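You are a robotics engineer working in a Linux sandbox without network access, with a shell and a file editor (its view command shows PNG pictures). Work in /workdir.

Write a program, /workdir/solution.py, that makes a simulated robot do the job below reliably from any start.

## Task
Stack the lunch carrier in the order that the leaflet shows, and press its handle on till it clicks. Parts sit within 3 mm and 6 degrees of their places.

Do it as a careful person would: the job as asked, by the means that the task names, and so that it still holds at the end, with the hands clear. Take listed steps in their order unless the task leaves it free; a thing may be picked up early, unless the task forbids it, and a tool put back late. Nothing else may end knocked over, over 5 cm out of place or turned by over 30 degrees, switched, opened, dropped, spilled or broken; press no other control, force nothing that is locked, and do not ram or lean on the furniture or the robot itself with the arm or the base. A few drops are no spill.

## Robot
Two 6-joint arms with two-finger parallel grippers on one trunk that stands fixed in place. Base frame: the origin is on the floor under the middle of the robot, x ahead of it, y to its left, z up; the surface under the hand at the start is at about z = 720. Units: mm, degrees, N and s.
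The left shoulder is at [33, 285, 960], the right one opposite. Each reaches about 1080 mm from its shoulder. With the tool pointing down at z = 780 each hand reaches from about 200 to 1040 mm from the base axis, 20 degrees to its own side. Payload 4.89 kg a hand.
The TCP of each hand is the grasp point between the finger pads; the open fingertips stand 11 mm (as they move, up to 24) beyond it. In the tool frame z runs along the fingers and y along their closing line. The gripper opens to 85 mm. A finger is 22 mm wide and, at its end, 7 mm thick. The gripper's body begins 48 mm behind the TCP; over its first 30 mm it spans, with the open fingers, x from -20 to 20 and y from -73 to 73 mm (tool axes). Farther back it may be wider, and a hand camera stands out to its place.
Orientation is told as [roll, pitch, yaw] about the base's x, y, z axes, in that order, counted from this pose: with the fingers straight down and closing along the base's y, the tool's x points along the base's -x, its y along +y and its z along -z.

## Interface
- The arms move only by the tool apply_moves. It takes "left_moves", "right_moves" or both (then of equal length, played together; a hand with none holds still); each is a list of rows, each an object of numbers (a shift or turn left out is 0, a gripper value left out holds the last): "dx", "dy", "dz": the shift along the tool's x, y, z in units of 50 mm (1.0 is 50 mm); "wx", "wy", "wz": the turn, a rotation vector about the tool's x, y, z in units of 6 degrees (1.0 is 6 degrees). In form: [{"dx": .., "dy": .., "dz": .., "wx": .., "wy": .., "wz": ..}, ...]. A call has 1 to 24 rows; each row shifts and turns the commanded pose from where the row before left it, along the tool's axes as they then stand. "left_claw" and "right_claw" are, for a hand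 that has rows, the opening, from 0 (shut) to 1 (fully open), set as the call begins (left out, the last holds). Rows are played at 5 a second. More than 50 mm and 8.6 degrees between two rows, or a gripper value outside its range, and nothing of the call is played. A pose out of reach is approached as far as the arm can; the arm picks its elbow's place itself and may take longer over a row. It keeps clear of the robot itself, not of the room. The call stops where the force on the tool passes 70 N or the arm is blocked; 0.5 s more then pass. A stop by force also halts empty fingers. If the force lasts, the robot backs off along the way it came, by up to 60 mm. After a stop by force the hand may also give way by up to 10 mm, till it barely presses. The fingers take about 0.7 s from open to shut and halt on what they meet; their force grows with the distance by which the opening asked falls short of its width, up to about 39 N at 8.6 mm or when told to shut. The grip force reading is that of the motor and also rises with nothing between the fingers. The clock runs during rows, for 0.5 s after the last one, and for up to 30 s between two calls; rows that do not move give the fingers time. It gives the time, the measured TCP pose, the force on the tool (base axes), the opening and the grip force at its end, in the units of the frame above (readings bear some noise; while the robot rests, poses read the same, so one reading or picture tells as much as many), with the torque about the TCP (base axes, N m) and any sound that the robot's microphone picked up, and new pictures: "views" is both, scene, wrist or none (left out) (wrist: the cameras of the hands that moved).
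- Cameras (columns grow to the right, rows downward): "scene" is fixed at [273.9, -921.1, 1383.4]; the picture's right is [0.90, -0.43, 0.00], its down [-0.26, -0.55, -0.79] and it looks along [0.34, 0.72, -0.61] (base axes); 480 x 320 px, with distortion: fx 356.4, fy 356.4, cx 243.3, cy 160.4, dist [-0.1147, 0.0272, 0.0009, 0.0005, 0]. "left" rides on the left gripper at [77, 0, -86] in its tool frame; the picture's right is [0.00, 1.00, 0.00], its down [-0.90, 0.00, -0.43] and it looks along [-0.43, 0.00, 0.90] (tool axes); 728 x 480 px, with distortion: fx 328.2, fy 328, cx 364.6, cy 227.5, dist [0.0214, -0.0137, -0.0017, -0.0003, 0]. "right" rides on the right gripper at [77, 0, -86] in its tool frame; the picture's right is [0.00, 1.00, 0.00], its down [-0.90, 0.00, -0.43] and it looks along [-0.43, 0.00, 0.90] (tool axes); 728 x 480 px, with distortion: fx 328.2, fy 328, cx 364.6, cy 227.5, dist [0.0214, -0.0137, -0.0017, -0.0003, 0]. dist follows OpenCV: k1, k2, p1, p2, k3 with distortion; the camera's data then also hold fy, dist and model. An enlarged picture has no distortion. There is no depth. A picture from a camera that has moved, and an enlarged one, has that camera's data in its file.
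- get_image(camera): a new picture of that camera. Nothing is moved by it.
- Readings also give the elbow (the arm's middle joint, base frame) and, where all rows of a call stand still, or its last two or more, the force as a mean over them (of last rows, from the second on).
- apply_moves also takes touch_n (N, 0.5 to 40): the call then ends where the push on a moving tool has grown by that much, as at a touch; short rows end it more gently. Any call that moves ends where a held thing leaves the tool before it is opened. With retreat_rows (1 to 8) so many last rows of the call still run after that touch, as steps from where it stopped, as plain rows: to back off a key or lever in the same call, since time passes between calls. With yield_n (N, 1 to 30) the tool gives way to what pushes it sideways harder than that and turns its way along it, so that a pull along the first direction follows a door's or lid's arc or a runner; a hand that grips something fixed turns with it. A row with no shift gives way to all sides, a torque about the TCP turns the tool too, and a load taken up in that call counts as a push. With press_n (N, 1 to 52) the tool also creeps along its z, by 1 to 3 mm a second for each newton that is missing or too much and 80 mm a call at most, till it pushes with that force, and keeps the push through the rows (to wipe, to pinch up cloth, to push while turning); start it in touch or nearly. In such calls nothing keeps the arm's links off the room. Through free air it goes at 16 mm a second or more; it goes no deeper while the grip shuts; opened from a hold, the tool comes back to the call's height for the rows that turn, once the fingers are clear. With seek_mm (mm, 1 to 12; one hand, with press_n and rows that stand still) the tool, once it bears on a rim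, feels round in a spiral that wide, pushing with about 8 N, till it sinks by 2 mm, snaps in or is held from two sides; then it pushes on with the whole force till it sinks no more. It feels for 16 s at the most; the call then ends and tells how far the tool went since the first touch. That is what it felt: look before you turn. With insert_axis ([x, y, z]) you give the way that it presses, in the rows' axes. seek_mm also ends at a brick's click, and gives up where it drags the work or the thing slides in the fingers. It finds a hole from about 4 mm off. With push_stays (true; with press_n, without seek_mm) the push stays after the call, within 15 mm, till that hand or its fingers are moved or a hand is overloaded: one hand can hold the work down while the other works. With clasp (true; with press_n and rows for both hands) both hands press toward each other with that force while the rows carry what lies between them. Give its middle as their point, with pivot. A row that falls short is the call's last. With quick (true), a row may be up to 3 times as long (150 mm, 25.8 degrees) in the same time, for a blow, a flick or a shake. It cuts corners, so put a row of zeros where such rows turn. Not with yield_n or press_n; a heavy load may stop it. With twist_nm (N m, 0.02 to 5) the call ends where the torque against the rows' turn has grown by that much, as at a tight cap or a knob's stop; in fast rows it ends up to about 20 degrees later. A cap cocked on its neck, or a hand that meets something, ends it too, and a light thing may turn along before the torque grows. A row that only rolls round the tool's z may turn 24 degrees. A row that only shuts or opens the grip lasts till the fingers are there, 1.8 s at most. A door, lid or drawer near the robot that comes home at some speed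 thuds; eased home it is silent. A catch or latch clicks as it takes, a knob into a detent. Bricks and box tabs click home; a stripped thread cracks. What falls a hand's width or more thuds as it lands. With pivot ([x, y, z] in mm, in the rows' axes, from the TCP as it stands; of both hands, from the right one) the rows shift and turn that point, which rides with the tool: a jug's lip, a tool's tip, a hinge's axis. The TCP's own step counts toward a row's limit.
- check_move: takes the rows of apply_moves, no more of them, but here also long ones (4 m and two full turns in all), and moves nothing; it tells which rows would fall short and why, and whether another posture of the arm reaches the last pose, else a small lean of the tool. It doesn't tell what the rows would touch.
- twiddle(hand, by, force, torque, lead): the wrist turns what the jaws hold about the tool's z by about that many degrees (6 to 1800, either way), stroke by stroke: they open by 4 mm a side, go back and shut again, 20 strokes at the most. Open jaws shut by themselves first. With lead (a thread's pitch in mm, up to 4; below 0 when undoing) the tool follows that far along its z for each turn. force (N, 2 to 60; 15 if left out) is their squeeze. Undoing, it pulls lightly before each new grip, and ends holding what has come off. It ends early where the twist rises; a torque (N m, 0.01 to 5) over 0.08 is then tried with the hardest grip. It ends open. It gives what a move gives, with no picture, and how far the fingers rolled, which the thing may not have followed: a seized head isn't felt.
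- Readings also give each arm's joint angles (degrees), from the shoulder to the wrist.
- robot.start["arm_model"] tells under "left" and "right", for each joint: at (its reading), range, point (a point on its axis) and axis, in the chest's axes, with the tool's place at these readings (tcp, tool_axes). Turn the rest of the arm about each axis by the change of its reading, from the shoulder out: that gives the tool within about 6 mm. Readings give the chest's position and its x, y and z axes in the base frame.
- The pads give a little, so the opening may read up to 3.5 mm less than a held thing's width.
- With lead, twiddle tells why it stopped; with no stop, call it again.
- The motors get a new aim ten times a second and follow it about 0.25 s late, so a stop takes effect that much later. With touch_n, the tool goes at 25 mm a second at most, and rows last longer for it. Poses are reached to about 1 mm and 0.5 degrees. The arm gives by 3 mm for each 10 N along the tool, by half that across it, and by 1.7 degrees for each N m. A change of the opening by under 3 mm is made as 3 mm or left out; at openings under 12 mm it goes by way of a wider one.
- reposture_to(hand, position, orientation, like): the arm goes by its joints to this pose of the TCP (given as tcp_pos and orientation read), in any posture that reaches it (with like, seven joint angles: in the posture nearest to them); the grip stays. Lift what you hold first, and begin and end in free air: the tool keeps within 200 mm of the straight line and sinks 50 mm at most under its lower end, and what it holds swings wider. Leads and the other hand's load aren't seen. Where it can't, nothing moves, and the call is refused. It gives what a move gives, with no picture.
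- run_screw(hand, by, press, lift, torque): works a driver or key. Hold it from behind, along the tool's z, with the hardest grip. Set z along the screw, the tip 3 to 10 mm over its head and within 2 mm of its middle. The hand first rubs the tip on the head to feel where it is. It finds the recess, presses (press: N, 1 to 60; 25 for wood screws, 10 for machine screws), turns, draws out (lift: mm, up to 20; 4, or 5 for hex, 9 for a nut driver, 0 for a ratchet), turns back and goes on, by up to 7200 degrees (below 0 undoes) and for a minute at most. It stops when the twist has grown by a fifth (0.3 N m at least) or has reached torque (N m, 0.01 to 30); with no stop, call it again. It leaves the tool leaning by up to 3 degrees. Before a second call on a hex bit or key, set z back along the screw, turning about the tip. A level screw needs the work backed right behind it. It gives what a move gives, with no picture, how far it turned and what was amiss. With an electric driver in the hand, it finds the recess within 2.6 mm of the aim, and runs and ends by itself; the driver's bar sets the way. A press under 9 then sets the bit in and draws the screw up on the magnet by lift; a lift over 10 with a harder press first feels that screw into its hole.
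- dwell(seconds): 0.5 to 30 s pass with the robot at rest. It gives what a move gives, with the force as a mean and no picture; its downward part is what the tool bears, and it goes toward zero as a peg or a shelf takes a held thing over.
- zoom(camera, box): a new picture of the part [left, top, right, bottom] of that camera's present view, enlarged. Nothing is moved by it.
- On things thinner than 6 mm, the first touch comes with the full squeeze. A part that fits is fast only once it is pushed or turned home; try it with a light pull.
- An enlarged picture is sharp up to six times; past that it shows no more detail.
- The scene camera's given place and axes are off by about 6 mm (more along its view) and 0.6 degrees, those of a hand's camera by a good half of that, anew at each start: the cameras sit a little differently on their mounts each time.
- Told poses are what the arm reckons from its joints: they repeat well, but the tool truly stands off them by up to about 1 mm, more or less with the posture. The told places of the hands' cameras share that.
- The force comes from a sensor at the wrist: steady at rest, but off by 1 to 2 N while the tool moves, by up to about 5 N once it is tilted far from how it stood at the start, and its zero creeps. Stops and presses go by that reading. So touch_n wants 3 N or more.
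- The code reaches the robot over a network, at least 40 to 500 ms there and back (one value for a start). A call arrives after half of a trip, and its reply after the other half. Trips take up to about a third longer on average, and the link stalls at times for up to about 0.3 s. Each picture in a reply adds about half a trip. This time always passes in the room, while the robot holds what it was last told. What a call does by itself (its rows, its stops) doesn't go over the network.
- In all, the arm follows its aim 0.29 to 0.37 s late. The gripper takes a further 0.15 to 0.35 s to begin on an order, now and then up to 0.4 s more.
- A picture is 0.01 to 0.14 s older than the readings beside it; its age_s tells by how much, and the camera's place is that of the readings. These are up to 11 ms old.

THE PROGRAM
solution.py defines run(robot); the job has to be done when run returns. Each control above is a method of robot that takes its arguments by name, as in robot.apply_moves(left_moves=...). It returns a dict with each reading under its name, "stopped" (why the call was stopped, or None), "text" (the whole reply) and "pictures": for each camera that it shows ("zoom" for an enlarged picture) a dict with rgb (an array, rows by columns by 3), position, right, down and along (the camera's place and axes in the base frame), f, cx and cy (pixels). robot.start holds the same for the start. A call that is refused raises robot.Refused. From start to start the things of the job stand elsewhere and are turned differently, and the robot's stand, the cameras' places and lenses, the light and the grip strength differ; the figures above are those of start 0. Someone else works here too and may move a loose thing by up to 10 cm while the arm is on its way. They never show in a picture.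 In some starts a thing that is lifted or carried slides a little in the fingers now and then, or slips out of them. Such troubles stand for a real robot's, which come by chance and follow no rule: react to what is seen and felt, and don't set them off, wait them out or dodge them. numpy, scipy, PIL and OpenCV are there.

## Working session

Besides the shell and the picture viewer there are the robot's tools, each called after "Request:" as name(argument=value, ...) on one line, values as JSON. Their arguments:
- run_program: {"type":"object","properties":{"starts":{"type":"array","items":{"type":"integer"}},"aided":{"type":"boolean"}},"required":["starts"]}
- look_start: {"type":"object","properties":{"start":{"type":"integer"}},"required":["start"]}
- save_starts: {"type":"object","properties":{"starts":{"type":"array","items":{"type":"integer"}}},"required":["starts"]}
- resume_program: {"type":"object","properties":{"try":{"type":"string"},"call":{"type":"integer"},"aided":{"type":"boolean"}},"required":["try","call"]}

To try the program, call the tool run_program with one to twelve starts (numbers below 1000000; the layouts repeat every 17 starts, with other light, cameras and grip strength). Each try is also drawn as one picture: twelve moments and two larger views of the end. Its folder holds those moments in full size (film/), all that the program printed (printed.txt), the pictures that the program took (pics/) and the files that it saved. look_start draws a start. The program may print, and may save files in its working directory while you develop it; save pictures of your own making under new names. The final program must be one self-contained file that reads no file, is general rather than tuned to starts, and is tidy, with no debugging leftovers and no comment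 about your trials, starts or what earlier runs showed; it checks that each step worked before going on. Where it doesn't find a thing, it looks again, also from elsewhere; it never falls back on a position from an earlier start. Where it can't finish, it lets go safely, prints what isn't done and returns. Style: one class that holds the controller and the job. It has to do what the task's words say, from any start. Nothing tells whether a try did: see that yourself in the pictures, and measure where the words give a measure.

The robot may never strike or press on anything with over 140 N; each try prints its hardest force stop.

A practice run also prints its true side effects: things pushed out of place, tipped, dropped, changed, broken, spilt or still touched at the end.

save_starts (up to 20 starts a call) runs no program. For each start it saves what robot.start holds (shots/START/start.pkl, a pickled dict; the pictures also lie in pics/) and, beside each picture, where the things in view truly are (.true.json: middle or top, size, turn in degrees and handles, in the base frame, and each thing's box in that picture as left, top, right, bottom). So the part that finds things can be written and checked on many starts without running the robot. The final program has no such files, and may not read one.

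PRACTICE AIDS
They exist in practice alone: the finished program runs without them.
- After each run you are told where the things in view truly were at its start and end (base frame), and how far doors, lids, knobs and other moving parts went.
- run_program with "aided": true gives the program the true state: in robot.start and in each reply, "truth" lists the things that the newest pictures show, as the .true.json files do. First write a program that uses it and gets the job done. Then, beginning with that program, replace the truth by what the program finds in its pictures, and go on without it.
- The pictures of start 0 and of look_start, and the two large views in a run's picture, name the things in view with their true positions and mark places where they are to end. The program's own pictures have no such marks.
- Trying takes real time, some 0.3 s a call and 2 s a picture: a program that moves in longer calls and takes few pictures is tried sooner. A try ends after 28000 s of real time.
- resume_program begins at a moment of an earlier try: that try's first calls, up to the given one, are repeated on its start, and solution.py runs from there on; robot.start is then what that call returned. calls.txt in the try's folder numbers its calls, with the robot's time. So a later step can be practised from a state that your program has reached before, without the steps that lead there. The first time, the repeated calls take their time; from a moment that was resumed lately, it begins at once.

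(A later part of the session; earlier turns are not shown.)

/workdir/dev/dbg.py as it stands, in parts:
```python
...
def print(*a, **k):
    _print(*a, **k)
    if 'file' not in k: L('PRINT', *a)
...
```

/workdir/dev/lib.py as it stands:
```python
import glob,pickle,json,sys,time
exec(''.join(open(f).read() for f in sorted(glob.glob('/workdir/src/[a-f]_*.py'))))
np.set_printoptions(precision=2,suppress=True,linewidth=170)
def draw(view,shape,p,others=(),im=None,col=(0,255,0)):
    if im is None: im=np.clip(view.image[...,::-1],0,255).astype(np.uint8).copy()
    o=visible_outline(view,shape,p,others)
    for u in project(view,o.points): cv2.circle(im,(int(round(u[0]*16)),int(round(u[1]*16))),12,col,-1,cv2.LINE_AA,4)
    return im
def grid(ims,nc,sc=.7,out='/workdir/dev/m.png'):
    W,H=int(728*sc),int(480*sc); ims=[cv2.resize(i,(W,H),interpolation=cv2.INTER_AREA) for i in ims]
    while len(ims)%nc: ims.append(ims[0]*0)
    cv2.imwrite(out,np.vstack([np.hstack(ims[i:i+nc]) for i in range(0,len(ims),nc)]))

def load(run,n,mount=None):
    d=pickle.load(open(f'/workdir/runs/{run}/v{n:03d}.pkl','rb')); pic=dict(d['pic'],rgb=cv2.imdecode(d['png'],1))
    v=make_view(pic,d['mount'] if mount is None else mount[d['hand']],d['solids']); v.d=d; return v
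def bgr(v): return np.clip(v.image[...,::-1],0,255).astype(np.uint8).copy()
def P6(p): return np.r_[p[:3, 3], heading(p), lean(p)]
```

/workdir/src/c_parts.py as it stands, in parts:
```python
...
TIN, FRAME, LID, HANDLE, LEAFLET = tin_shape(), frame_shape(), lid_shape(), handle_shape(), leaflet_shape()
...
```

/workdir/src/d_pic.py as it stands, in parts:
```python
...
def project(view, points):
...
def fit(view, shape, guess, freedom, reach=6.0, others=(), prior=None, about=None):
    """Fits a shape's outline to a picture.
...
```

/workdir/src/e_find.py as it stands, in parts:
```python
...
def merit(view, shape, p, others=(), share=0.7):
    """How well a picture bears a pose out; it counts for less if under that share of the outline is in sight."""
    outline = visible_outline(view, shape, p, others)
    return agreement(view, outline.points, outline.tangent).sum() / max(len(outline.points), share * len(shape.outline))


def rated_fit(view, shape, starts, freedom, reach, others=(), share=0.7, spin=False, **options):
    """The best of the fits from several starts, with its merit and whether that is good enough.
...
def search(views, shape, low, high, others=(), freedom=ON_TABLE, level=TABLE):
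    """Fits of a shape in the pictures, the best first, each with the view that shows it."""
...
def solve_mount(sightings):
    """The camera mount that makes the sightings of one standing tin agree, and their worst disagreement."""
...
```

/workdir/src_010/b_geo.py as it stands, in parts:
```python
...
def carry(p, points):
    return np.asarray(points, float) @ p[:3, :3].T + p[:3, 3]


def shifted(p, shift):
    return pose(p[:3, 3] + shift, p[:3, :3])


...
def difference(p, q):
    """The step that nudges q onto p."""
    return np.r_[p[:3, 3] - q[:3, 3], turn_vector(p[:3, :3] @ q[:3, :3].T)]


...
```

```bash
cd /workdir && grep -n "HLLLLL\|put_on" runs/013_start20/log.txt | tail -3; awk '/by line_up hover/{n=NR} {a[NR]=$0} END{for(i=n-1;i<=NR&&i<n+90;i++)print a[i]}' runs/013_start20/log.txt | cut -c1-250
```

```text
342:  t=523.4 r put_on/line_up/settle n=7 [765.1, -166.9, 990.7] [-2.2, 0.8, 65.1] err 0.3 0.21 F [0.0, -0.7, -1.0] w 18.8   
346:  t=532.7 r put_on/release/set_fingers n=3 [765.0, -166.7, 957.2] [-2.1, 0.7, 65.2] err 0.1 0.00 F [0.5, -1.0, -0.5] w 40.3 {'right_claw': 0.47058823529411764}  
347:  t=534.3 r put_on/rise/line n=4 [765.1, -166.7, 1010.1] [-2.2, 0.7, 65.2] err 0.8 0.10 F [0.2, -0.2, 0.0] w 40.0   
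  t=464.9 r put_on/hover/travel n=24 [766.9, -171.0, 986.3] [0.1, 0.0, 65.6] err 1.2 0.20 F [0.4, -0.7, -1.3] w 18.8   
VIEW 65 right t=464.9 by line_up hover
    fit measure_load ['handle'] merit 0.78 d [ 0.22  1.21 -2.02 -0.23  2.09  0.25] at [ 768.22 -171.95  932.6    65.55    2.24]
    fit line_up carrier merit 0.83 d [-0.43  1.75  0.64  0.    0.   -0.48] at [ 767.67 -170.34  720.64   64.8     0.  ]
    straps sup 0.00 n 0 radial -0.00 at [ 767.67 -170.34  720.64   64.8     0.  ]
  t=468.0 r hover/line_up/settle n=2 [764.3, -170.9, 989.1] [-1.6, -1.0, 65.0] err 0.5 0.33 F [0.4, -0.9, -1.3] w 18.8   
  t=470.2 r install/put_on/settle n=7 [714.5, -148.2, 987.0] [-1.6, -1.0, 65.0] err 1.1 0.25 F [-0.5, -1.1, -1.4] w 18.8   
VIEW 66 right t=470.2 by line_up put_on
    fit measure_load ['handle'] merit 0.75 d [ 0.55  1.77 -2.25  1.42 -0.39 -0.06] at [ 718.39 -147.39  931.27   64.86    1.22]
    fit line_up carrier merit 0.75 d [-0.44  0.12  0.25 -0.   -0.    0.16] at [ 767.23 -170.22  720.25   64.96    0.  ]
    straps sup 0.56 n 60 radial 1.37 at [ 767.81 -168.98  720.25   64.96    0.  ]
  t=474.4 r put_on/line_up/settle n=7 [763.6, -170.0, 990.8] [-1.9, 0.1, 65.0] err 1.0 0.19 F [0.1, -1.4, -0.9] w 18.8   
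  t=475.8 r feel_towards/<genexpr>/line n=3 [764.1, -169.7, 981.2] [-1.9, 0.1, 65.0] err 0.5 0.14 F [0.6, -0.5, -0.6] w 18.8 {'touch_n': 4}  
  t=479.0 r feel_towards/<genexpr>/line n=10 [764.6, -169.5, 967.9] [-1.9, 0.0, 65.0] err 0.9 0.18 F [-0.5, 0.4, 0.4] w 18.8 {'touch_n': 3.5} stopped in row 10 (right hand): the force on the tool changed by as much as was asked; the commanded pose no
  t=480.6 r install/put_on/line n=4 [764.1, -170.4, 991.5] [-1.9, 0.2, 65.0] err 1.1 0.20 F [0.6, -0.4, -1.7] w 18.8   
  t=482.9 r install/put_on/settle n=7 [714.5, -146.3, 990.3] [-1.9, 0.1, 65.0] err 0.4 0.05 F [0.6, -1.1, -0.9] w 18.8   
VIEW 67 right t=482.9 by line_up put_on
    fit measure_load ['handle'] merit 0.76 d [ 0.07  0.2   0.4   0.93 -0.32 -0.02] at [ 718.21 -146.6   934.5    64.84    1.  ]
    fit line_up carrier merit 0.73 d [-0.62 -1.31  0.31 -0.   -0.    0.  ] at [ 767.19 -170.28  720.31   64.96    0.  ]
    straps sup 0.54 n 58 radial 1.43 at [ 767.8  -168.99  720.31   64.96    0.  ]
  t=487.1 r put_on/line_up/settle n=7 [764.4, -169.0, 991.4] [-2.3, 1.2, 65.0] err 0.2 0.24 F [-0.6, -0.5, -1.1] w 18.8   
  t=488.5 r feel_towards/<genexpr>/line n=3 [764.2, -169.0, 980.1] [-2.3, 1.2, 65.0] err 0.5 0.18 F [0.7, -1.0, -1.7] w 18.8 {'touch_n': 4}  
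  t=491.1 r feel_towards/<genexpr>/line n=9 [764.2, -168.6, 969.6] [-2.3, 1.1, 65.0] err 2.6 0.15 F [0.4, 0.8, -0.5] w 18.8 {'touch_n': 3.5} stopped in row 9 (right hand): the force on the tool changed by as much as was asked; the commanded pose now 
  t=492.5 r install/put_on/line n=3 [763.7, -169.4, 991.9] [-2.3, 1.2, 65.0] err 1.0 0.10 F [0.1, -0.6, -0.5] w 18.8   
  t=494.7 r install/put_on/settle n=7 [713.8, -145.7, 989.0] [-2.3, 1.2, 65.0] err 0.7 0.07 F [0.3, -1.0, -1.2] w 18.8   
VIEW 68 right t=494.7 by line_up put_on
    fit measure_load ['handle'] merit 0.76 d [ 0.07 -0.02  0.29 -0.06  0.14 -0.05] at [ 717.48 -147.    934.01   64.81    0.23]
    fit line_up carrier merit 0.72 d [-0.63 -1.49  0.34 -0.   -0.    0.08] at [ 767.17 -170.47  720.34   65.04    0.  ]
    straps sup 0.50 n 57 radial 1.47 at [ 767.79 -169.14  720.34   65.04    0.  ]
  t=498.8 r put_on/line_up/settle n=7 [764.2, -168.8, 990.7] [-2.3, 1.2, 65.5] err 0.9 0.29 F [-0.3, -0.8, -1.5] w 18.8   
  t=500.2 r feel_towards/<genexpr>/line n=3 [764.8, -168.1, 980.4] [-2.3, 1.2, 65.5] err 0.4 0.21 F [0.3, -1.2, -0.7] w 18.8 {'touch_n': 4}  
  t=503.4 r feel_towards/<genexpr>/line n=10 [764.6, -167.9, 966.7] [-2.3, 0.8, 65.5] err 0.4 0.34 F [1.0, 0.2, -0.3] w 18.8 {'touch_n': 3.5} stopped in row 10 (right hand): the force on the tool changed by as much as was asked; the commanded pose no
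  t=505.0 r install/put_on/line n=4 [764.0, -167.9, 991.6] [-2.3, 1.3, 65.5] err 0.6 0.50 F [0.7, -0.2, -1.5] w 18.8   
  t=507.2 r install/put_on/settle n=7 [713.7, -145.3, 989.6] [-2.3, 1.3, 65.5] err 0.8 0.37 F [0.3, -0.7, -1.0] w 18.8   
VIEW 69 right t=507.2 by line_up put_on
    fit measure_load ['handle'] merit 0.77 d [-0.01  0.03  0.08 -0.03  0.07  0.  ] at [ 717.45 -146.36  934.72   65.33    0.36]
    fit line_up carrier merit 0.72 d [-0.63 -1.4   0.36 -0.   -0.    0.02] at [ 767.16 -170.54  720.36   65.06    0.  ]
    straps sup 0.56 n 57 radial 1.48 at [ 767.79 -169.2   720.36   65.06    0.  ]
  t=511.4 r put_on/line_up/settle n=7 [762.7, -170.7, 991.2] [-2.3, 1.3, 65.1] err 0.8 0.37 F [-0.1, 0.0, -1.4] w 18.8   
  t=512.8 r feel_towards/<genexpr>/line n=3 [762.7, -170.8, 980.3] [-2.3, 1.3, 65.1] err 0.6 0.28 F [0.6, -1.2, -0.8] w 18.8 {'touch_n': 4}  
  t=515.5 r feel_towards/<genexpr>/line n=10 [762.4, -170.7, 970.2] [-2.3, 1.2, 65.1] err 4.1 0.13 F [0.2, -0.6, 0.5] w 18.8 {'touch_n': 3.5} stopped in row 10 (right hand): the force on the tool changed by as much as was asked; the commanded pose no
  t=517.0 r install/put_on/line n=3 [762.5, -170.8, 991.2] [-2.3, 1.3, 65.1] err 0.2 0.10 F [0.4, 0.2, -0.8] w 18.8   
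  t=519.2 r install/put_on/settle n=7 [712.4, -147.6, 989.3] [-2.3, 1.3, 65.1] err 0.3 0.07 F [0.2, -0.8, -1.3] w 18.8   
VIEW 70 right t=519.2 by line_up put_on
    fit measure_load ['handle'] merit 0.78 d [ 0.04 -0.    0.02 -0.04 -0.04  0.06] at [ 716.17 -148.55  934.31   64.9     0.34]
    fit line_up carrier merit 0.75 d [-0.67 -1.24  0.4  -0.   -0.   -0.02] at [ 767.12 -170.43  720.4    65.04    0.  ]
    straps sup 0.55 n 55 radial 1.46 at [ 767.74 -169.11  720.4    65.04    0.  ]
  t=523.4 r put_on/line_up/settle n=7 [765.1, -166.9, 990.7] [-2.2, 0.8, 65.1] err 0.3 0.21 F [0.0, -0.7, -1.0] w 18.8   
  t=524.8 r feel_towards/<genexpr>/line n=3 [764.9, -166.8, 980.5] [-2.3, 0.8, 65.1] err 0.2 0.18 F [0.2, -0.4, -1.0] w 18.8 {'touch_n': 4}  
  t=527.6 r feel_towards/<genexpr>/line n=10 [764.4, -166.5, 966.3] [-2.3, 0.8, 65.1] err 0.7 0.14 F [-0.5, -0.2, 0.0] w 18.8 {'touch_n': 3.5}  
  t=530.7 r feel_towards/<genexpr>/line n=12 [764.9, -166.7, 957.1] [-2.1, 0.7, 65.2] err 4.8 0.23 F [0.3, -1.0, -0.3] w 18.8 {'touch_n': 4} stopped in row 12 (right hand): the force on the tool changed by as much as was asked; the commanded pose now
  t=532.7 r put_on/release/set_fingers n=3 [765.0, -166.7, 957.2] [-2.1, 0.7, 65.2] err 0.1 0.00 F [0.5, -1.0, -0.5] w 40.3 {'right_claw': 0.47058823529411764}  
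  t=534.3 r put_on/rise/line n=4 [765.1, -166.7, 1010.1] [-2.2, 0.7, 65.2] err 0.8 0.10 F [0.2, -0.2, 0.0] w 40.0   
  t=537.0 r is_seated/go_to_see/travel n=9 [748.4, -175.9, 1103.7] [0.1, -4.7, 19.7] err 0.5 0.36 F [-0.6, -0.2, -0.3] w 40.3   
VIEW 71 right t=537.0 by is_seated install
    fit is_seated ['handle'] merit 0.68 d [-1.18 -1.72  0.98 -0.2   0.26 -0.47] at [ 766.56 -170.82  904.98   64.56    0.33]
  t=540.1 r press_home/approach/travel n=9 [768.1, -169.8, 1024.2] [0.1, 0.0, 65.1] err 1.0 0.12 F [0.2, -1.6, -0.5] w 40.0 {'right_claw': 0.47058823529411764}  
VIEW 72 right t=540.1 by look_at approach
    fit confirm ['handle'] merit 0.78 d [ 0.19  0.1  -0.58 -0.01  0.   -0.51] at [ 767.93 -169.01  903.42   64.53    0.01]
  t=543.1 r feel_towards/<genexpr>/line n=9 [768.3, -169.9, 989.9] [0.0, 0.0, 64.5] err 1.1 0.03 F [-0.4, -0.6, -0.3] w 40.0 {'touch_n': 4}  
VIEW 73 right t=543.1 by look_at approach
    fit confirm ['handle'] merit 0.78 d [ 0.1   0.37 -0.29  0.04 -0.01  0.  ] at [ 768.03 -168.64  903.13   64.53    0.03]
  t=545.3 r install/press_home/set_fingers n=3 [768.3, -169.9, 989.9] [0.1, 0.0, 64.5] err 0.8 0.10 F [-0.4, -0.7, -0.3] w 0.0 {'right_claw': 0.0}  
  t=548.0 r feel_towards/<genexpr>/line n=15 [767.9, -169.1, 979.8] [0.1, 0.0, 64.6] err 11.8 0.12 F [0.1, -0.8, 1.0] w 0.0 {'touch_n': 4} stopped in row 10 (right hand): the force on the tool changed by as much as was asked; the commanded pose now l
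  t=550.5 r run/install/press_home n=8 [768.2, -169.8, 978.4] [-0.1, 0.0, 64.5] err 1.6 0.22 F [-2.2, -1.0, 14.1] w 0.0 {'press_n': 15}  snap
  t=551.6 r install/press_home/line n=2 [768.6, -168.6, 979.3] [0.1, 0.0, 64.6] err 9.8 0.12 F [0.1, -0.2, -0.5] w 0.0   
  t=553.7 r install/press_home/set_fingers n=3 [768.6, -168.6, 979.4] [0.1, 0.0, 64.5] err 0.1 0.10 F [0.0, -0.1, -0.7] w 40.0 {'right_claw': 0.47058823529411764}  
VIEW 74 right t=553.7 by press_home install
    fit confirm ['handle'] merit 0.77 d [-0.15 -0.6  -1.26 -0.02 -0.07  0.01] at [ 767.89 -169.23  901.87   64.54    0.08]
  t=556.3 r feel_towards/<genexpr>/line n=7 [767.3, -169.3, 952.7] [0.1, 0.0, 64.5] err 0.5 0.18 F [-0.7, -0.5, 0.1] w 40.0 {'touch_n': 4}  
  t=558.1 r press_home/grasp/set_fingers n=3 [767.0, -169.0, 952.9] [0.1, 0.0, 64.6] err 0.7 0.15 F [-2.4, 0.9, 0.6] w 18.8 {'right_claw': 0.0}  
  t=559.5 r feel_towards/<genexpr>/line n=7 [766.8, -168.6, 952.7] [0.0, 0.0, 64.6] err 7.2 0.10 F [-1.8, 0.4, 0.1] w 18.8 {'touch_n': 4.5} stopped in row 3 (right hand): the force on the tool changed by as much as was asked; the commanded pose now l
  t=560.7 r install/press_home/settle n=2 [767.9, -169.3, 952.8] [0.0, 0.0, 64.6] err 0.1 0.10 F [-2.2, 0.5, -0.6] w 18.8   
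  t=562.5 r press_home/release/set_fingers n=3 [768.1, -169.4, 952.9] [-0.3, 0.0, 64.6] err 0.3 0.25 F [0.0, -0.1, -0.7] w 40.0 {'right_claw': 0.47058823529411764}  
  t=564.3 r press_home/rise/line n=5 [767.8, -169.3, 1023.0] [-0.3, 0.0, 64.6] err 0.2 0.19 F [-0.3, -1.3, -1.0] w 40.0   
PRINT Done: red, blue, yellow, lid, handle are stacked, and the handle holds.
  t=568.3 r run/park/travel n=16 [429.2, -519.6, 1059.3] [0.1, -0.1, -0.2] err 1.1 0.24 F [0.2, 0.2, -1.0] w 40.0   
CPU total 83.408367097
```

```bash
cd /workdir && grep -n -B22 -A12 "no free way" runs/013_start24/log.txt | cut -c1-250
```

```text
254-  t=393.8 r put_on/rise/line n=7 [745.6, -113.2, 1011.4] [0.6, 1.6, 18.1] err 0.5 0.00 F [1.2, -1.1, -0.8] w 46.7   
255-  t=395.7 r is_seated/go_to_see/travel n=5 [727.6, -121.9, 1069.5] [0.2, -5.2, 24.0] err 0.7 0.30 F [0.9, -1.3, -0.4] w 46.4   
256-VIEW 59 right t=395.7 by is_seated install
257-    fit is_seated ['lid'] merit 0.98 d [ 0.42  0.17 -2.05  0.21 -1.46 -0.  ] at [ 745.72 -112.98  868.45   18.14    1.47]
258-  t=397.9 r find/go_to_see/travel n=5 [739.4, -115.6, 1022.0] [-0.1, 8.1, 23.9] err 0.6 0.24 F [0.5, -0.2, 0.4] w 46.4   
259-VIEW 60 right t=397.9 by find install
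260-    fit confirm carrier merit 0.84 d [-0.23 -0.52 -1.04 -0.03 -0.05 -0.23] at [ 745.06 -113.68  718.96   17.91    0.06]
261-    fit take_stock ['handle'] merit 0.76 d [-0.39  0.98  0.14 -0.    0.01  0.38] at [ 808.17 -228.3   736.37  -11.44  100.  ]
262-  t=401.8 r find/go_to_see/travel n=7 [737.3, -269.1, 1000.8] [0.1, -4.7, 12.7] err 0.8 0.33 F [0.2, -1.0, 0.5] w 46.4   
263-VIEW 61 right t=401.8 by find fetch
264-    fit confirm ['handle'] merit 0.76 d [-0.09  0.58  0.73  0.01  0.01 -0.03] at [ 808.47 -228.7   736.96  -11.85  100.  ]
265-  t=407.6 r take/approach/travel n=23 [842.7, -241.7, 821.1] [-9.9, -0.2, 168.2] err 0.3 0.22 F [-0.7, -0.5, 0.6] w 13.5 {'right_claw': 0.16470588235294117}  
266-VIEW 62 right t=407.6 by look_at approach
267-    fit confirm ['handle'] merit 0.86 d [-0.3   1.29 -1.77 -0.03 -0.01  0.42] at [ 808.16 -227.42  734.45  -11.43   99.97]
268-  t=411.1 r feel_towards/<genexpr>/line n=12 [843.3, -240.1, 774.8] [-10.1, 0.0, 168.6] err 1.2 0.10 F [-0.3, -1.0, -0.7] w 13.5 {'touch_n': 4}  
269-VIEW 63 right t=411.1 by look_at approach
270-    fit confirm ['handle'] merit 0.82 d [-0.4   0.13 -1.37  0.09 -0.01  0.02] at [ 807.76 -227.3   734.86  -11.41  100.09]
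271-  t=413.7 r feel_towards/<genexpr>/line n=7 [842.9, -239.6, 750.0] [-10.1, -0.1, 168.6] err 1.3 0.14 F [0.0, -0.2, 0.1] w 13.5 {'touch_n': 4}  
272-VIEW 64 right t=413.7 by look_at approach
273-    fit confirm ['handle'] merit 0.72 d [ 0.54  0.42 -1.29  0.05  0.01 -0.41] at [ 808.31 -226.85  734.93  -11.82  100.05]
274-  t=415.8 r take/grasp/set_fingers n=3 [842.9, -239.6, 750.3] [-10.1, 0.0, 168.6] err 0.9 0.08 F [0.0, -0.4, 0.5] w 4.1 {'right_claw': 0.0}  
275-  t=416.8 r take/rise/line n=1 [843.0, -239.5, 759.6] [-10.1, 0.0, 168.6] err 1.1 0.06 F [0.2, -0.3, -0.6] w 4.1   
276:PRINT Trouble: the right hand has no free way to [ 474. -100.  803.].
277-  t=419.4 r install/clear_hands/line n=5 [840.3, -248.2, 809.1] [-10.1, 0.0, 168.6] err 0.6 0.04 F [0.1, -0.4, -0.3] w 4.1   
278-  t=424.6 r clear_hands/set_down/travel n=14 [739.7, -354.9, 801.6] [-10.1, 0.1, 120.7] err 0.4 0.29 F [0.8, -0.6, -0.5] w 4.1   
279-VIEW 65 right t=424.6 by set_down clear_hands
280-    fit measure_load ['handle'] merit 0.59 d [0.58 0.03 1.18 1.26 0.55 0.22] at [ 726.12 -319.54  786.97  -59.5   100.25]
281-  t=427.2 r clear_hands/set_down/settle n=2 [739.0, -353.8, 801.4] [-9.7, 1.4, 120.7] err 0.8 0.18 F [1.1, -0.9, -0.1] w 4.1   
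282-  t=429.8 r feel_towards/<genexpr>/line n=9 [739.3, -354.3, 759.4] [-9.8, 1.4, 120.7] err 0.7 0.08 F [0.2, -1.5, -0.5] w 4.1 {'touch_n': 6}  
283-  t=432.2 r feel_towards/<genexpr>/line n=14 [738.7, -354.7, 751.0] [-9.7, 1.4, 120.7] err 11.7 0.18 F [0.8, -1.0, -0.1] w 4.1 {'touch_n': 3.5} stopped in row 9 (right hand): the force on the tool changed by as much as was asked; the commanded po
284-  t=434.0 r set_down/release/set_fingers n=3 [738.7, -354.7, 751.1] [-10.1, 1.4, 120.7] err 0.1 0.40 F [0.1, -0.9, 1.0] w 14.0 {'right_claw': 0.16470588235294117}  
285-  t=435.8 r set_down/rise/line n=5 [738.3, -354.8, 821.0] [-10.1, 1.4, 120.7] err 0.4 0.30 F [0.3, -1.9, -0.4] w 14.0   
286-  t=440.6 r find/go_to_see/travel n=19 [739.5, -116.2, 1021.5] [0.2, 7.9, 24.1] err 0.4 0.22 F [0.3, -0.4, -0.3] w 14.0   
287-VIEW 66 right t=440.6 by find install
288-    fit confirm carrier merit 0.85 d [-0.25  0.12 -1.15 -0.01 -0.04  0.1 ] at [ 744.81 -113.56  718.85   18.01    0.05]
```

```bash
cd /workdir && cat dev/q2.py dev/q3.py; python3 dev/q2.py 013_start20 62 74 handle frame lid; grep MOUNT runs/013_start20/log.txt
```

```text
exec(open('/workdir/dev/lib.py').read())
import sys
run=sys.argv[1]
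for n in range(int(sys.argv[2]),int(sys.argv[3])):
    v=load(run,n); print(n,[(t['name'].split()[0 if 'tin' in t['name'] else -1],t['centre'],t['yaw'],t['tilt']) for t in v.d['truth'] or [] if any(k in t['name'] for k in sys.argv[4:])])
exec(open('/workdir/dev/lib.py').read())
import os,re
for run in sys.argv[2:]:
    who=dict((int(a),b) for a,b in re.findall(r'VIEW (\d+) \w+ t=\S+ by (\w+)',open(f'/workdir/runs/{run}/log.txt').read()))
    for n in sorted(who):
        if who[n] not in ('line_up','set_down','hand_over'): continue
        v=load(run,n); d=v.d
        if not d['load'][d['hand']]: continue
        name,off=d['load'][d['hand']]; tool=d['tool']; shape=SHAPES[name]
        if not re.match(sys.argv[1],name): continue
        if name=='handle' and who[n]=='line_up':
            v.solids=placed(gripper_solids(18.9),tool); off=inverse(grips_for('handle')[0].tool) if off[0,0]<0 else inverse(grips_for('handle')[1].tool)
        T=[t for t in d['truth'] or [] if name in t['name']]
        t0=time.time()
        pinch, play = tool @ pose(11 * Z), (6, 0.7, 6, 3, 6, 0.5) if name == "handle" else (8, 2, 6, 3, 6, 8)
        starts = [pinch @ pose([along, 0, out], turn(swing * Y)) @ pose(-11 * Z) @ off for along, out, swing in product((0, -6, 6), (0, 7, -4), (0, -8, 8))]
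        b = rated_fit(v, shape, starts, play, 6.0, spin=True, prior=starts[0], about=pinch)
        mid=carry(b.pose,{'lid':[0,0,15.5],'handle':[0,0,24.7]}.get(name,[0,0,27.3]))
        e=(mid-T[0]['centre'])@tool[:3,:3] if T else ''
        print(run,n,who[n],name,'merit %.2f'%b.merit,'err(tool)',np.round(e,1) if T else '', round(wrapped(heading(b.pose)-T[0]['yaw'],180),1) if T else '','lean %.1f'%lean(b.pose),T[0]['tilt'] if T else '','slid',np.round(difference(inverse(tool)@b.pose,off),1),'%.1fs'%(time.time()-t0))
62 [('frame', [765.0, -168.0, 819.0], -115.0, 0), ('lid', [765.0, -169.0, 888.0], -122.0, 1), ('handle', [709.0, 5.0, 732.0], 157.0, 100)]
63 [('frame', [765.0, -168.0, 819.0], -115.0, 0), ('lid', [765.0, -169.0, 888.0], -122.0, 1), ('handle', [597.0, -104.0, 808.0], 25.0, 45)]
64 [('frame', [765.0, -168.0, 819.0], -115.0, 0), ('lid', [765.0, -169.0, 888.0], -122.0, 1), ('handle', [597.0, -104.0, 808.0], 25.0, 45)]
65 [('frame', [765.0, -168.0, 819.0], -115.0, 0), ('lid', [765.0, -169.0, 888.0], -122.0, 1), ('handle', [766.0, -171.0, 960.0], 65.0, 2)]
66 [('frame', [765.0, -168.0, 819.0], -115.0, 0), ('lid', [765.0, -169.0, 888.0], -122.0, 1), ('handle', [715.0, -148.0, 961.0], 65.0, 1)]
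67 [('frame', [765.0, -168.0, 819.0], -115.0, 0), ('lid', [765.0, -169.0, 888.0], -122.0, 1), ('handle', [715.0, -147.0, 964.0], 65.0, 1)]
68 [('frame', [765.0, -168.0, 819.0], -115.0, 0), ('lid', [765.0, -169.0, 888.0], -122.0, 1), ('handle', [714.0, -147.0, 963.0], 65.0, 2)]
69 [('frame', [765.0, -168.0, 819.0], -115.0, 0), ('lid', [765.0, -169.0, 888.0], -122.0, 1), ('handle', [714.0, -146.0, 964.0], 65.0, 1)]
70 [('frame', [765.0, -168.0, 819.0], -115.0, 0), ('lid', [765.0, -169.0, 888.0], -122.0, 1), ('handle', [713.0, -148.0, 963.0], 65.0, 1)]
71 [('frame', [765.0, -168.0, 819.0], -115.0, 0), ('lid', [765.0, -169.0, 888.0], -122.0, 1), ('handle', [765.0, -167.0, 931.0], 65.0, 0)]
72 [('frame', [765.0, -168.0, 819.0], -115.0, 0), ('lid', [765.0, -169.0, 888.0], -122.0, 1), ('handle', [765.0, -167.0, 931.0], 65.0, 0)]
73 [('frame', [765.0, -168.0, 819.0], -115.0, 0), ('lid', [765.0, -169.0, 888.0], -122.0, 1), ('handle', [765.0, -167.0, 931.0], 65.0, 0)]
MOUNT [1.66 0.15 5.43 0.15 0.22 0.94] dis 1.29 5
MOUNT [-2.76  3.31 -6.58  0.41 -0.17 -0.11] dis 0.83 5
```

```bash
cd /workdir && sed -n 1,45p runs/013_start20/log.txt | cut -c1-200; grep -n "fit confirm\|fit take_stock" runs/013_start20/log.txt | head -40 | cut -c1-200
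```

```text
  t=3.2 r make_way/park/travel n=12 [429.2, -519.7, 1060.2] [0.0, -0.1, 0.0] err 0.9 0.10 F [0.5, -0.4, -0.4] w 85.1   
  t=5.6 l get_bearings/survey/travel n=8 [500.0, 69.9, 1095.1] [-0.1, 7.9, 0.1] err 0.1 0.18 F [-0.2, -0.6, -0.6] w 0.0 {'left_claw': 0.0}  
VIEW 1 left t=5.6 by survey get_bearings
  t=8.5 l get_bearings/survey/travel n=9 [680.1, 200.3, 1095.7] [-0.1, 7.9, 0.1] err 0.8 0.18 F [0.1, -0.9, -0.6] w 0.0 {'left_claw': 0.0}  
VIEW 2 left t=8.5 by survey get_bearings
  t=12.5 l make_way/park/travel n=14 [429.6, 520.0, 1060.4] [-0.3, 0.2, 0.0] err 0.6 0.36 F [0.3, -0.6, -0.2] w 0.0   
  t=14.7 r get_bearings/survey/travel n=7 [499.7, -409.7, 1094.6] [0.2, 8.2, 0.0] err 0.6 0.28 F [0.5, -0.9, 0.3] w 0.0 {'right_claw': 0.0}  
VIEW 3 right t=14.7 by survey get_bearings
  t=17.6 r get_bearings/survey/travel n=9 [679.9, -540.1, 1094.8] [0.0, 7.9, 0.0] err 0.2 0.10 F [0.5, -0.2, -0.4] w 0.0 {'right_claw': 0.0}  
VIEW 4 right t=17.6 by survey get_bearings
  t=20.5 r get_bearings/survey/travel n=9 [799.5, -370.1, 1094.6] [0.1, 7.8, 0.0] err 0.6 0.22 F [0.1, -0.5, -0.3] w 0.0 {'right_claw': 0.0}  
VIEW 5 right t=20.5 by survey get_bearings
  IDENT red [ 525.86 -414.5   722.69  114.14    0.15] 0.89 ([526.0, -405.0, 747.0], 113.0, 0)
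  IDENT yellow [ 747.12 -550.71  724.44  108.45    0.35] 0.87 ([744.0, -542.0, 747.0], 108.0, 0)
  IDENT blue [743.36 268.38 713.65   3.     0.18] 0.9 ([743.0, 266.0, 747.0], -177.0, 0)
  cpu 6.0
  t=27.0 r <genexpr>/calibrate/travel n=11 [701.9, -542.0, 1032.4] [-0.1, 0.2, -10.7] err 0.9 0.23 F [0.8, -0.4, 0.6] w 85.1 {'right_claw': 1.0}  
VIEW 6 right t=27.0 by look_at calibrate
  t=32.1 r <genexpr>/calibrate/travel n=19 [627.0, -479.4, 1036.0] [-0.1, 4.9, 64.2] err 0.4 0.15 F [0.4, 0.4, -0.3] w 85.1 {'right_claw': 1.0}  
VIEW 7 right t=32.1 by look_at calibrate
  t=35.6 r <genexpr>/calibrate/travel n=11 [579.0, -577.3, 1033.6] [0.0, -22.0, 9.4] err 0.1 0.14 F [-0.5, -0.5, 0.1] w 85.1 {'right_claw': 1.0}  
VIEW 8 right t=35.6 by look_at calibrate
  t=40.4 r <genexpr>/calibrate/travel n=17 [694.0, -684.3, 1029.8] [0.0, 14.0, -35.6] err 0.5 0.14 F [-0.9, -0.1, 0.6] w 85.1 {'right_claw': 1.0}  
VIEW 9 right t=40.4 by look_at calibrate
  t=45.3 r <genexpr>/calibrate/travel n=18 [750.5, -535.1, 1035.9] [0.2, -4.9, -100.8] err 0.2 0.23 F [1.0, -0.7, -0.1] w 85.1 {'right_claw': 1.0}  
VIEW 10 right t=45.3 by look_at calibrate
MOUNT [1.66 0.15 5.43 0.15 0.22 0.94] dis 1.29 5
  t=49.8 r make_way/park/travel n=16 [430.1, -519.4, 1059.6] [0.0, -0.1, 0.0] err 0.7 0.10 F [0.2, -0.2, -0.4] w 85.1   
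  t=54.1 l <genexpr>/calibrate/travel n=17 [695.3, 280.3, 1031.1] [0.1, 0.1, -12.7] err 0.8 0.24 F [0.0, -0.3, 0.3] w 85.1 {'left_claw': 1.0}  
VIEW 11 left t=54.1 by look_at calibrate
  t=59.2 l <genexpr>/calibrate/travel n=19 [620.7, 343.9, 1035.6] [0.0, 4.8, 62.4] err 0.1 0.22 F [-0.1, -0.3, -0.1] w 85.1 {'left_claw': 1.0}  
VIEW 12 left t=59.2 by look_at calibrate
  t=62.8 l <genexpr>/calibrate/travel n=11 [567.0, 246.7, 1032.2] [0.2, -21.8, 7.6] err 0.8 0.33 F [0.7, 0.8, 1.1] w 85.1 {'left_claw': 1.0}  
VIEW 13 left t=62.8 by look_at calibrate
  t=67.5 l <genexpr>/calibrate/travel n=17 [684.3, 134.7, 1030.5] [-0.3, 13.8, -37.5] err 0.6 0.36 F [-0.1, -1.0, -0.2] w 85.1 {'left_claw': 1.0}  
VIEW 14 left t=67.5 by look_at calibrate
  t=72.4 l <genexpr>/calibrate/travel n=18 [748.5, 287.5, 1036.1] [0.0, -5.0, -102.3] err 1.0 0.21 F [-0.1, -0.4, 0.1] w 85.1 {'left_claw': 1.0}  
VIEW 15 left t=72.4 by look_at calibrate
MOUNT [-2.76  3.31 -6.58  0.41 -0.17 -0.11] dis 0.83 5
  IDENT red [ 528.07 -410.22  718.3   113.24    0.01] 0.91 ([526.0, -405.0, 747.0], 113.0, 0)
  IDENT yellow [ 745.1  -545.02  718.28  107.63    0.01] 0.87 ([744.0, -542.0, 747.0], 108.0, 0)
  IDENT blue [741.34 264.25 719.6    2.97   0.01] 0.89 ([743.0, 266.0, 747.0], -177.0, 0)
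  IDENT lid [526.54 -70.26 718.51  -0.     0.01] 0.98 ([528.0, -69.0, 736.0], -97.0, 0)
  IDENT leaflet [ 869.79 -205.82  718.7     1.37    0.03] 0.85 ([966.0, -199.0, 853.0], -88.0, 0)
  IDENT frame [ 766.72 -166.17  718.11   64.78    0.09] 0.79 ([764.0, -162.0, 819.0], -115.0, 0)
55:    fit confirm ['frame'] merit 0.73 d [-0.06  0.06 -1.69 -0.14 -0.1   0.14] at [ 766.67 -166.1   718.31   64.92    0.17]
56:    fit take_stock ['red'] merit 0.35 d [  0.7    5.21  -0.37  -0.03   0.03 -10.09] at [742.03 269.46 719.63  -7.12   0.04]
59:    fit take_stock ['handle'] merit 0.78 d [ 3.75  5.16  0.23 -0.01  0.   -0.26] at [702.45 -22.51 736.46 156.27 100.01]
62:    fit confirm ['red'] merit 0.87 d [-1.15  0.45 -2.58  0.01 -0.   -0.17] at [ 526.92 -409.77  717.42  113.07    0.01]
63:    fit take_stock ['lid'] merit 0.92 d [ 3.95 -3.94 -2.11 -0.    0.02  0.  ] at [530.48 -74.2  717.89   0.     0.02]
64:    fit take_stock ['handle'] merit 0.82 d [ 0.64  0.65 -0.71 -0.03  0.02 -0.05] at [699.34 -27.02 735.52 156.47 100.04]
67:    fit confirm ['red'] merit 0.92 d [-1.05  1.63 -2.61 -0.11 -0.14 -0.08] at [ 525.87 -408.14  717.39  112.99    0.18]
70:    fit confirm ['red'] merit 0.90 d [-0.75 -0.06 -2.94 -0.17 -0.05  0.04] at [ 525.12 -408.2   717.06  113.03    0.18]
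73:    fit confirm ['red'] merit 0.92 d [-0.02  0.18 -3.4  -0.22 -0.05  0.03] at [ 525.09 -408.02  716.6   113.06    0.22]
100:    fit confirm carrier merit 0.80 d [-0.12 -3.53 -1.56 -0.14 -0.03  0.07] at [ 767.48 -168.02  718.44   64.69    0.14]
101:    fit take_stock ['red'] merit 0.85 d [-0.28  0.74  0.73  0.1  -0.01 -0.2 ] at [746.45 257.17 720.73   2.77   0.1 ]
102:    fit take_stock ['handle'] merit 0.59 d [ 3.57  4.84  0.74  0.05 -0.02  0.05] at [702.27 -22.83 736.97 156.57  99.95]
106:    fit confirm ['red'] merit 0.53 d [ 1.84  6.02 -0.77 -0.02 -0.03 -2.45] at [748.57 262.45 719.23   0.52   0.04]
109:    fit take_stock ['handle'] merit 0.33 d [-2.81  5.93  0.16 -0.01  0.    0.38] at [695.89 -21.74 736.39 156.9  100.01]
114:    fit confirm ['red'] merit 0.92 d [ 1.39 -0.34 -2.06  0.09 -0.09 -0.01] at [743.81 264.97 717.94   3.     0.12]
117:    fit confirm ['red'] merit 0.92 d [ 0.58  0.16 -2.27  0.16 -0.12 -0.04] at [744.39 265.13 717.73   2.96   0.2 ]
120:    fit confirm ['red'] merit 0.89 d [-0.1  -0.06 -2.56  0.19 -0.13 -0.03] at [744.3  265.08 717.44   2.93   0.23]
134:    fit confirm ['red'] merit 0.88 d [ 2.15 -1.04 -1.12  0.02 -0.01  0.11] at [553.78 203.58 718.88  -1.02   0.02]
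135:    fit take_stock ['handle'] merit 0.71 d [ 1.02 -1.64  0.2  -0.01  0.01 -0.52] at [698.79 -17.87 736.43 156.38 100.01]
138:    fit confirm ['red'] merit 0.91 d [-1.02 -0.66 -1.9   0.12 -0.17 -0.04] at [552.76 202.91 718.1   -1.06   0.21]
141:    fit confirm ['red'] merit 0.02 d [ 2.    0.04 -0.14 -0.    0.   -0.97] at [554.76 202.95 719.86  -2.03   0.  ]
146:    fit confirm carrier merit 0.84 d [-0.35 -0.27 -1.57 -0.15  0.01  0.39] at [ 767.13 -168.29  718.43   65.07    0.15]
147:    fit take_stock ['handle'] merit 0.73 d [ 4.86 -5.97  0.22 -0.01  0.   -0.57] at [702.63 -22.2  736.45 156.33 100.01]
150:    fit confirm ['red'] merit -0.01 d [ 1.91  0.46 -0.82 -0.01 -0.    1.69] at [554.67 203.37 719.18   0.63   0.01]
153:    fit take_stock ['handle'] merit 0.71 d [ 1.24 -1.87  0.08 -0.01  0.01 -0.46] at [699.   -18.1  736.31 156.44 100.02]
156:    fit confirm ['red'] merit 0.90 d [-0.28  1.17 -1.53  0.17 -0.19 -0.  ] at [588.07 258.08 718.47 179.13   0.25]
159:    fit confirm ['red'] merit 0.89 d [-0.33 -0.   -1.96  0.27 -0.28  0.09] at [587.74 258.08 718.04 179.22   0.38]
162:    fit confirm ['red'] merit 0.85 d [-0.02 -0.02 -2.37  0.3  -0.28  0.03] at [587.72 258.06 717.63 179.25   0.41]
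189:    fit confirm carrier merit 0.84 d [ 2.14 -1.88 -1.26 -0.07  0.04 -0.51] at [ 766.87 -170.67  718.74   64.46    0.08]
190:    fit take_stock ['handle'] merit 0.78 d [ 4.68 -5.76  0.09 -0.01  0.01 -0.54] at [702.45 -21.99 736.32 156.36 100.01]
193:    fit confirm ['red'] merit 0.90 d [-0.13 -1.29 -1.9  -0.01  0.01  0.15] at [ 744.96 -546.31  718.1   107.79    0.02]
196:    fit confirm ['red'] merit 0.91 d [-1.03  1.58 -2.59 -0.13 -0.09 -0.21] at [ 743.93 -544.74  717.41  107.58    0.16]
199:    fit confirm ['red'] merit 0.92 d [-0.4   0.16 -3.03 -0.17 -0.02  0.05] at [ 743.53 -544.58  716.97  107.63    0.17]
202:    fit confirm ['red'] merit 0.90 d [-0.15  0.05 -3.37 -0.21 -0.01  0.03] at [ 743.38 -544.53  716.63  107.66    0.21]
227:    fit confirm carrier merit 0.82 d [-0.33 -3.7  -2.2  -0.11  0.04  0.01] at [ 767.35 -171.96  717.8    64.76    0.12]
228:    fit take_stock ['handle'] merit 0.75 d [ 4.69 -6.11  0.11 -0.01  0.   -0.59] at [702.45 -22.34 736.34 156.31 100.01]
231:    fit confirm ['lid'] merit 0.85 d [ 3.33 -1.76  0.01  0.02  0.02 -0.  ] at [529.86 -72.02 720.01  -0.     0.03]
232:    fit take_stock carrier merit 0.78 d [-5.13  1.65 -0.17 -0.05  0.01  2.6 ] at [ 762.21 -170.31  719.83   67.36    0.05]
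235:    fit confirm ['lid'] merit 0.92 d [ 0.75  0.67 -2.18  0.03 -0.05 -0.02] at [530.61 -71.35 717.82  -0.02   0.06]
238:    fit confirm ['lid'] merit 0.89 d [ 0.17  0.13 -1.9   0.1  -0.15 -0.02] at [530.79 -71.22 718.1   -0.04   0.18]
```

```bash
cd /workdir && cat > dev/q8.py <<'E'
exec(open('/workdir/dev/lib.py').read())
import re
run=sys.argv[1]
L=open(f'/workdir/runs/{run}/log.txt').read()
ns=[(int(a),h) for a,h in re.findall(r'VIEW (\d+) (\w+) t=\S+ by look_at calibrate',L)]
ims=[]
for hand in ('right','left'):
  S=[];S2=[]
  for n,h in ns:
    if h!=hand: continue
    v=load(run,n)
    name=min(('red','yellow','blue'),key=lambda k: np.linalg.norm(project(v,carry(v.d['things'][k],50*Z))-v.size/2) if k in v.d['things'] else 1e9)
    g=v.d['things'][name]
    fits=[fit(v,TIN,shifted(g,d*v.camera[:3,2]),(15,15,15,3,3,5),9.0) for d in (0,-10,10)]
    r=max(fits,key=lambda r:r.support)
    t0=time.time()
    r2=rated_fit(v,TIN,[shifted(g,v.camera[:3,:3]@s) for s in product((0,-12,12),repeat=3)],(15,15,15,3,3,5),9.0)
    print(n,name,'sup %.2f merit %.2f'%(r.support,merit(v,TIN,r.pose)),P6(r.pose),'| sup %.2f merit %.2f'%(r2.support,r2.merit),P6(r2.pose),'%.1fs'%(time.time()-t0),[t['centre'] for t in v.d['truth'] if name in t['name']])
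    ims.append(draw(v,TIN,r.pose))
    if r.support>.6:S.append(r)
    if r2.good:S2.append(r2)
  for s in (S,S2):
    if len(s)>2:
      m,d=solve_mount(s); print(hand,difference(m,np.eye(4)),d,len(s))
grid(ims,5,.5)
E
python3 dev/q8.py 013_start20
```

```text
6 yellow sup 0.84 merit 0.90 [ 743.48 -550.18  723.18  108.33    1.01] | sup 0.84 merit 0.90 [ 743.48 -550.18  723.18  108.33    1.01] 0.1s [[744.0, -542.0, 747.0]]
7 yellow sup 0.86 merit 0.91 [ 749.62 -547.32  724.53  108.39    1.  ] | sup 0.86 merit 0.91 [ 749.62 -547.32  724.53  108.39    1.  ] 0.1s [[744.0, -542.0, 747.0]]
8 yellow sup 0.88 merit 0.92 [ 742.19 -550.92  722.4   108.13    0.9 ] | sup 0.88 merit 0.93 [ 742.19 -550.92  722.4   108.14    0.9 ] 0.1s [[744.0, -542.0, 747.0]]
9 yellow sup 0.85 merit 0.92 [ 739.91 -549.22  722.66  108.52    0.3 ] | sup 0.85 merit 0.92 [ 739.92 -549.22  722.65  108.52    0.3 ] 0.1s [[744.0, -542.0, 747.0]]
10 yellow sup 0.86 merit 0.92 [ 741.15 -543.29  723.89  108.41    0.63] | sup 0.86 merit 0.92 [ 741.15 -543.29  723.89  108.41    0.62] 0.1s [[744.0, -542.0, 747.0]]
right [1.69 0.08 5.41 0.14 0.21 0.95] 1.2478280040098988 5
right [1.7  0.08 5.42 0.14 0.21 0.95] 1.2493126662159386 5
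11 blue sup 0.86 merit 0.94 [746.1  268.33 711.97   3.11   0.75] | sup 0.86 merit 0.94 [746.11 268.33 711.95   3.12   0.75] 0.1s [[743.0, 266.0, 747.0]]
12 blue sup 0.85 merit 0.94 [739.99 269.23 711.28   3.07   0.45] | sup 0.85 merit 0.94 [739.99 269.23 711.28   3.07   0.45] 0.1s [[743.0, 266.0, 747.0]]
13 blue sup 0.85 merit 0.92 [746.9  270.38 714.2    3.17   0.48] | sup 0.85 merit 0.92 [746.9  270.38 714.2    3.17   0.48] 0.1s [[743.0, 266.0, 747.0]]
14 blue sup 0.86 merit 0.92 [746.01 267.79 711.93   2.81   1.03] | sup 0.86 merit 0.92 [746.   267.79 711.93   2.81   1.03] 0.1s [[743.0, 266.0, 747.0]]
15 blue sup 0.88 merit 0.93 [746.23 261.42 712.73   3.02   0.44] | sup 0.88 merit 0.93 [746.22 261.42 712.73   3.02   0.44] 0.1s [[743.0, 266.0, 747.0]]
left [-2.76  3.27 -6.59  0.4  -0.17 -0.1 ] 0.823314203720877 5
left [-2.75  3.27 -6.59  0.4  -0.18 -0.1 ] 0.8315511721776921 5
```

```bash
cd /workdir && cat > dev/q9.py <<'E'
import re,sys,glob,numpy as np
for d in sorted(sum((glob.glob(f'/workdir/runs/{a}*') for a in sys.argv[1:]),[])):
    t=open(d+'/log.txt').read().splitlines(); z={}; last=None
    for i,l in enumerate(t):
        if l.startswith('VIEW'): last=l.split()
        m=re.search(r"fit (confirm|measure_load) \['(red|lid|handle)'\] merit (\S+) d \[(.*?)\] at \[(.*?)\]",l)
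        if m and float(m[3])>.7 and m[1]=='confirm' and m[2]=='red':
            z.setdefault((last[2],last[-1]),[]).append(float(m[4].split()[2]))
    print(d.split('/')[-1],{k[0][0]+k[1][:2]:round(np.mean(v),1) for k,v in sorted(z.items())},[l.split('[')[1].split()[2] for l in t if 'MOUNT' in l])
E
python3 dev/q9.py 012 013 | sed 's/np.float64//g'
```

```text
012_start10 {} ['-6.79', '-6.92']
012_start11 {} ['2.02', '5.83']
012_start12 {} ['-0.17', '5.54']
012_start13 {} ['5.05', '2.2']
012_start14 {} ['-0.26', '4.16']
012_start15 {} ['7.83', '3.01']
012_start16 {} ['14.43', '-2.93']
012_start8 {} ['11.98', '6.05']
012_start9 {} ['5.39', '10.8']
013_start14 {'lfe': (-1.2), 'rap': (-1.8), 'rfe': (-1.0)} ['-0.07', '3.87']
013_start17 {'lfe': (-0.7), 'rap': (-1.8), 'rfe': (-1.2)} ['1.34', '4.09']
013_start18 {'rap': (-1.6), 'rfe': (-1.1)} ['-5.05', '-1.82']
013_start19 {'lfe': (-1.7), 'rap': (-1.9), 'rfe': (-1.5)} ['8.27', '3.82']
013_start20 {'lap': (-2.3), 'rap': (-2.6), 'rfe': (-1.9)} ['5.43', '-6.58']
013_start21 {'lap': (-1.1), 'lfe': (-1.5), 'rap': (-1.8), 'rfe': (-1.2)} ['13.07', '-2.13']
013_start22 {} ['10.01']
013_start23 {'lfe': (-1.7), 'rap': (-1.7), 'rfe': (-0.9)} ['-5.68', '2.37']
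013_start24 {'lap': (-2.2), 'lfe': (-1.3), 'rap': (-1.7), 'rfe': (-1.4)} ['3.76', '2.3']
013_start9 {'lfe': (-0.8), 'rap': (-1.9), 'rfe': (-1.8)} ['5.44', '10.55']
```

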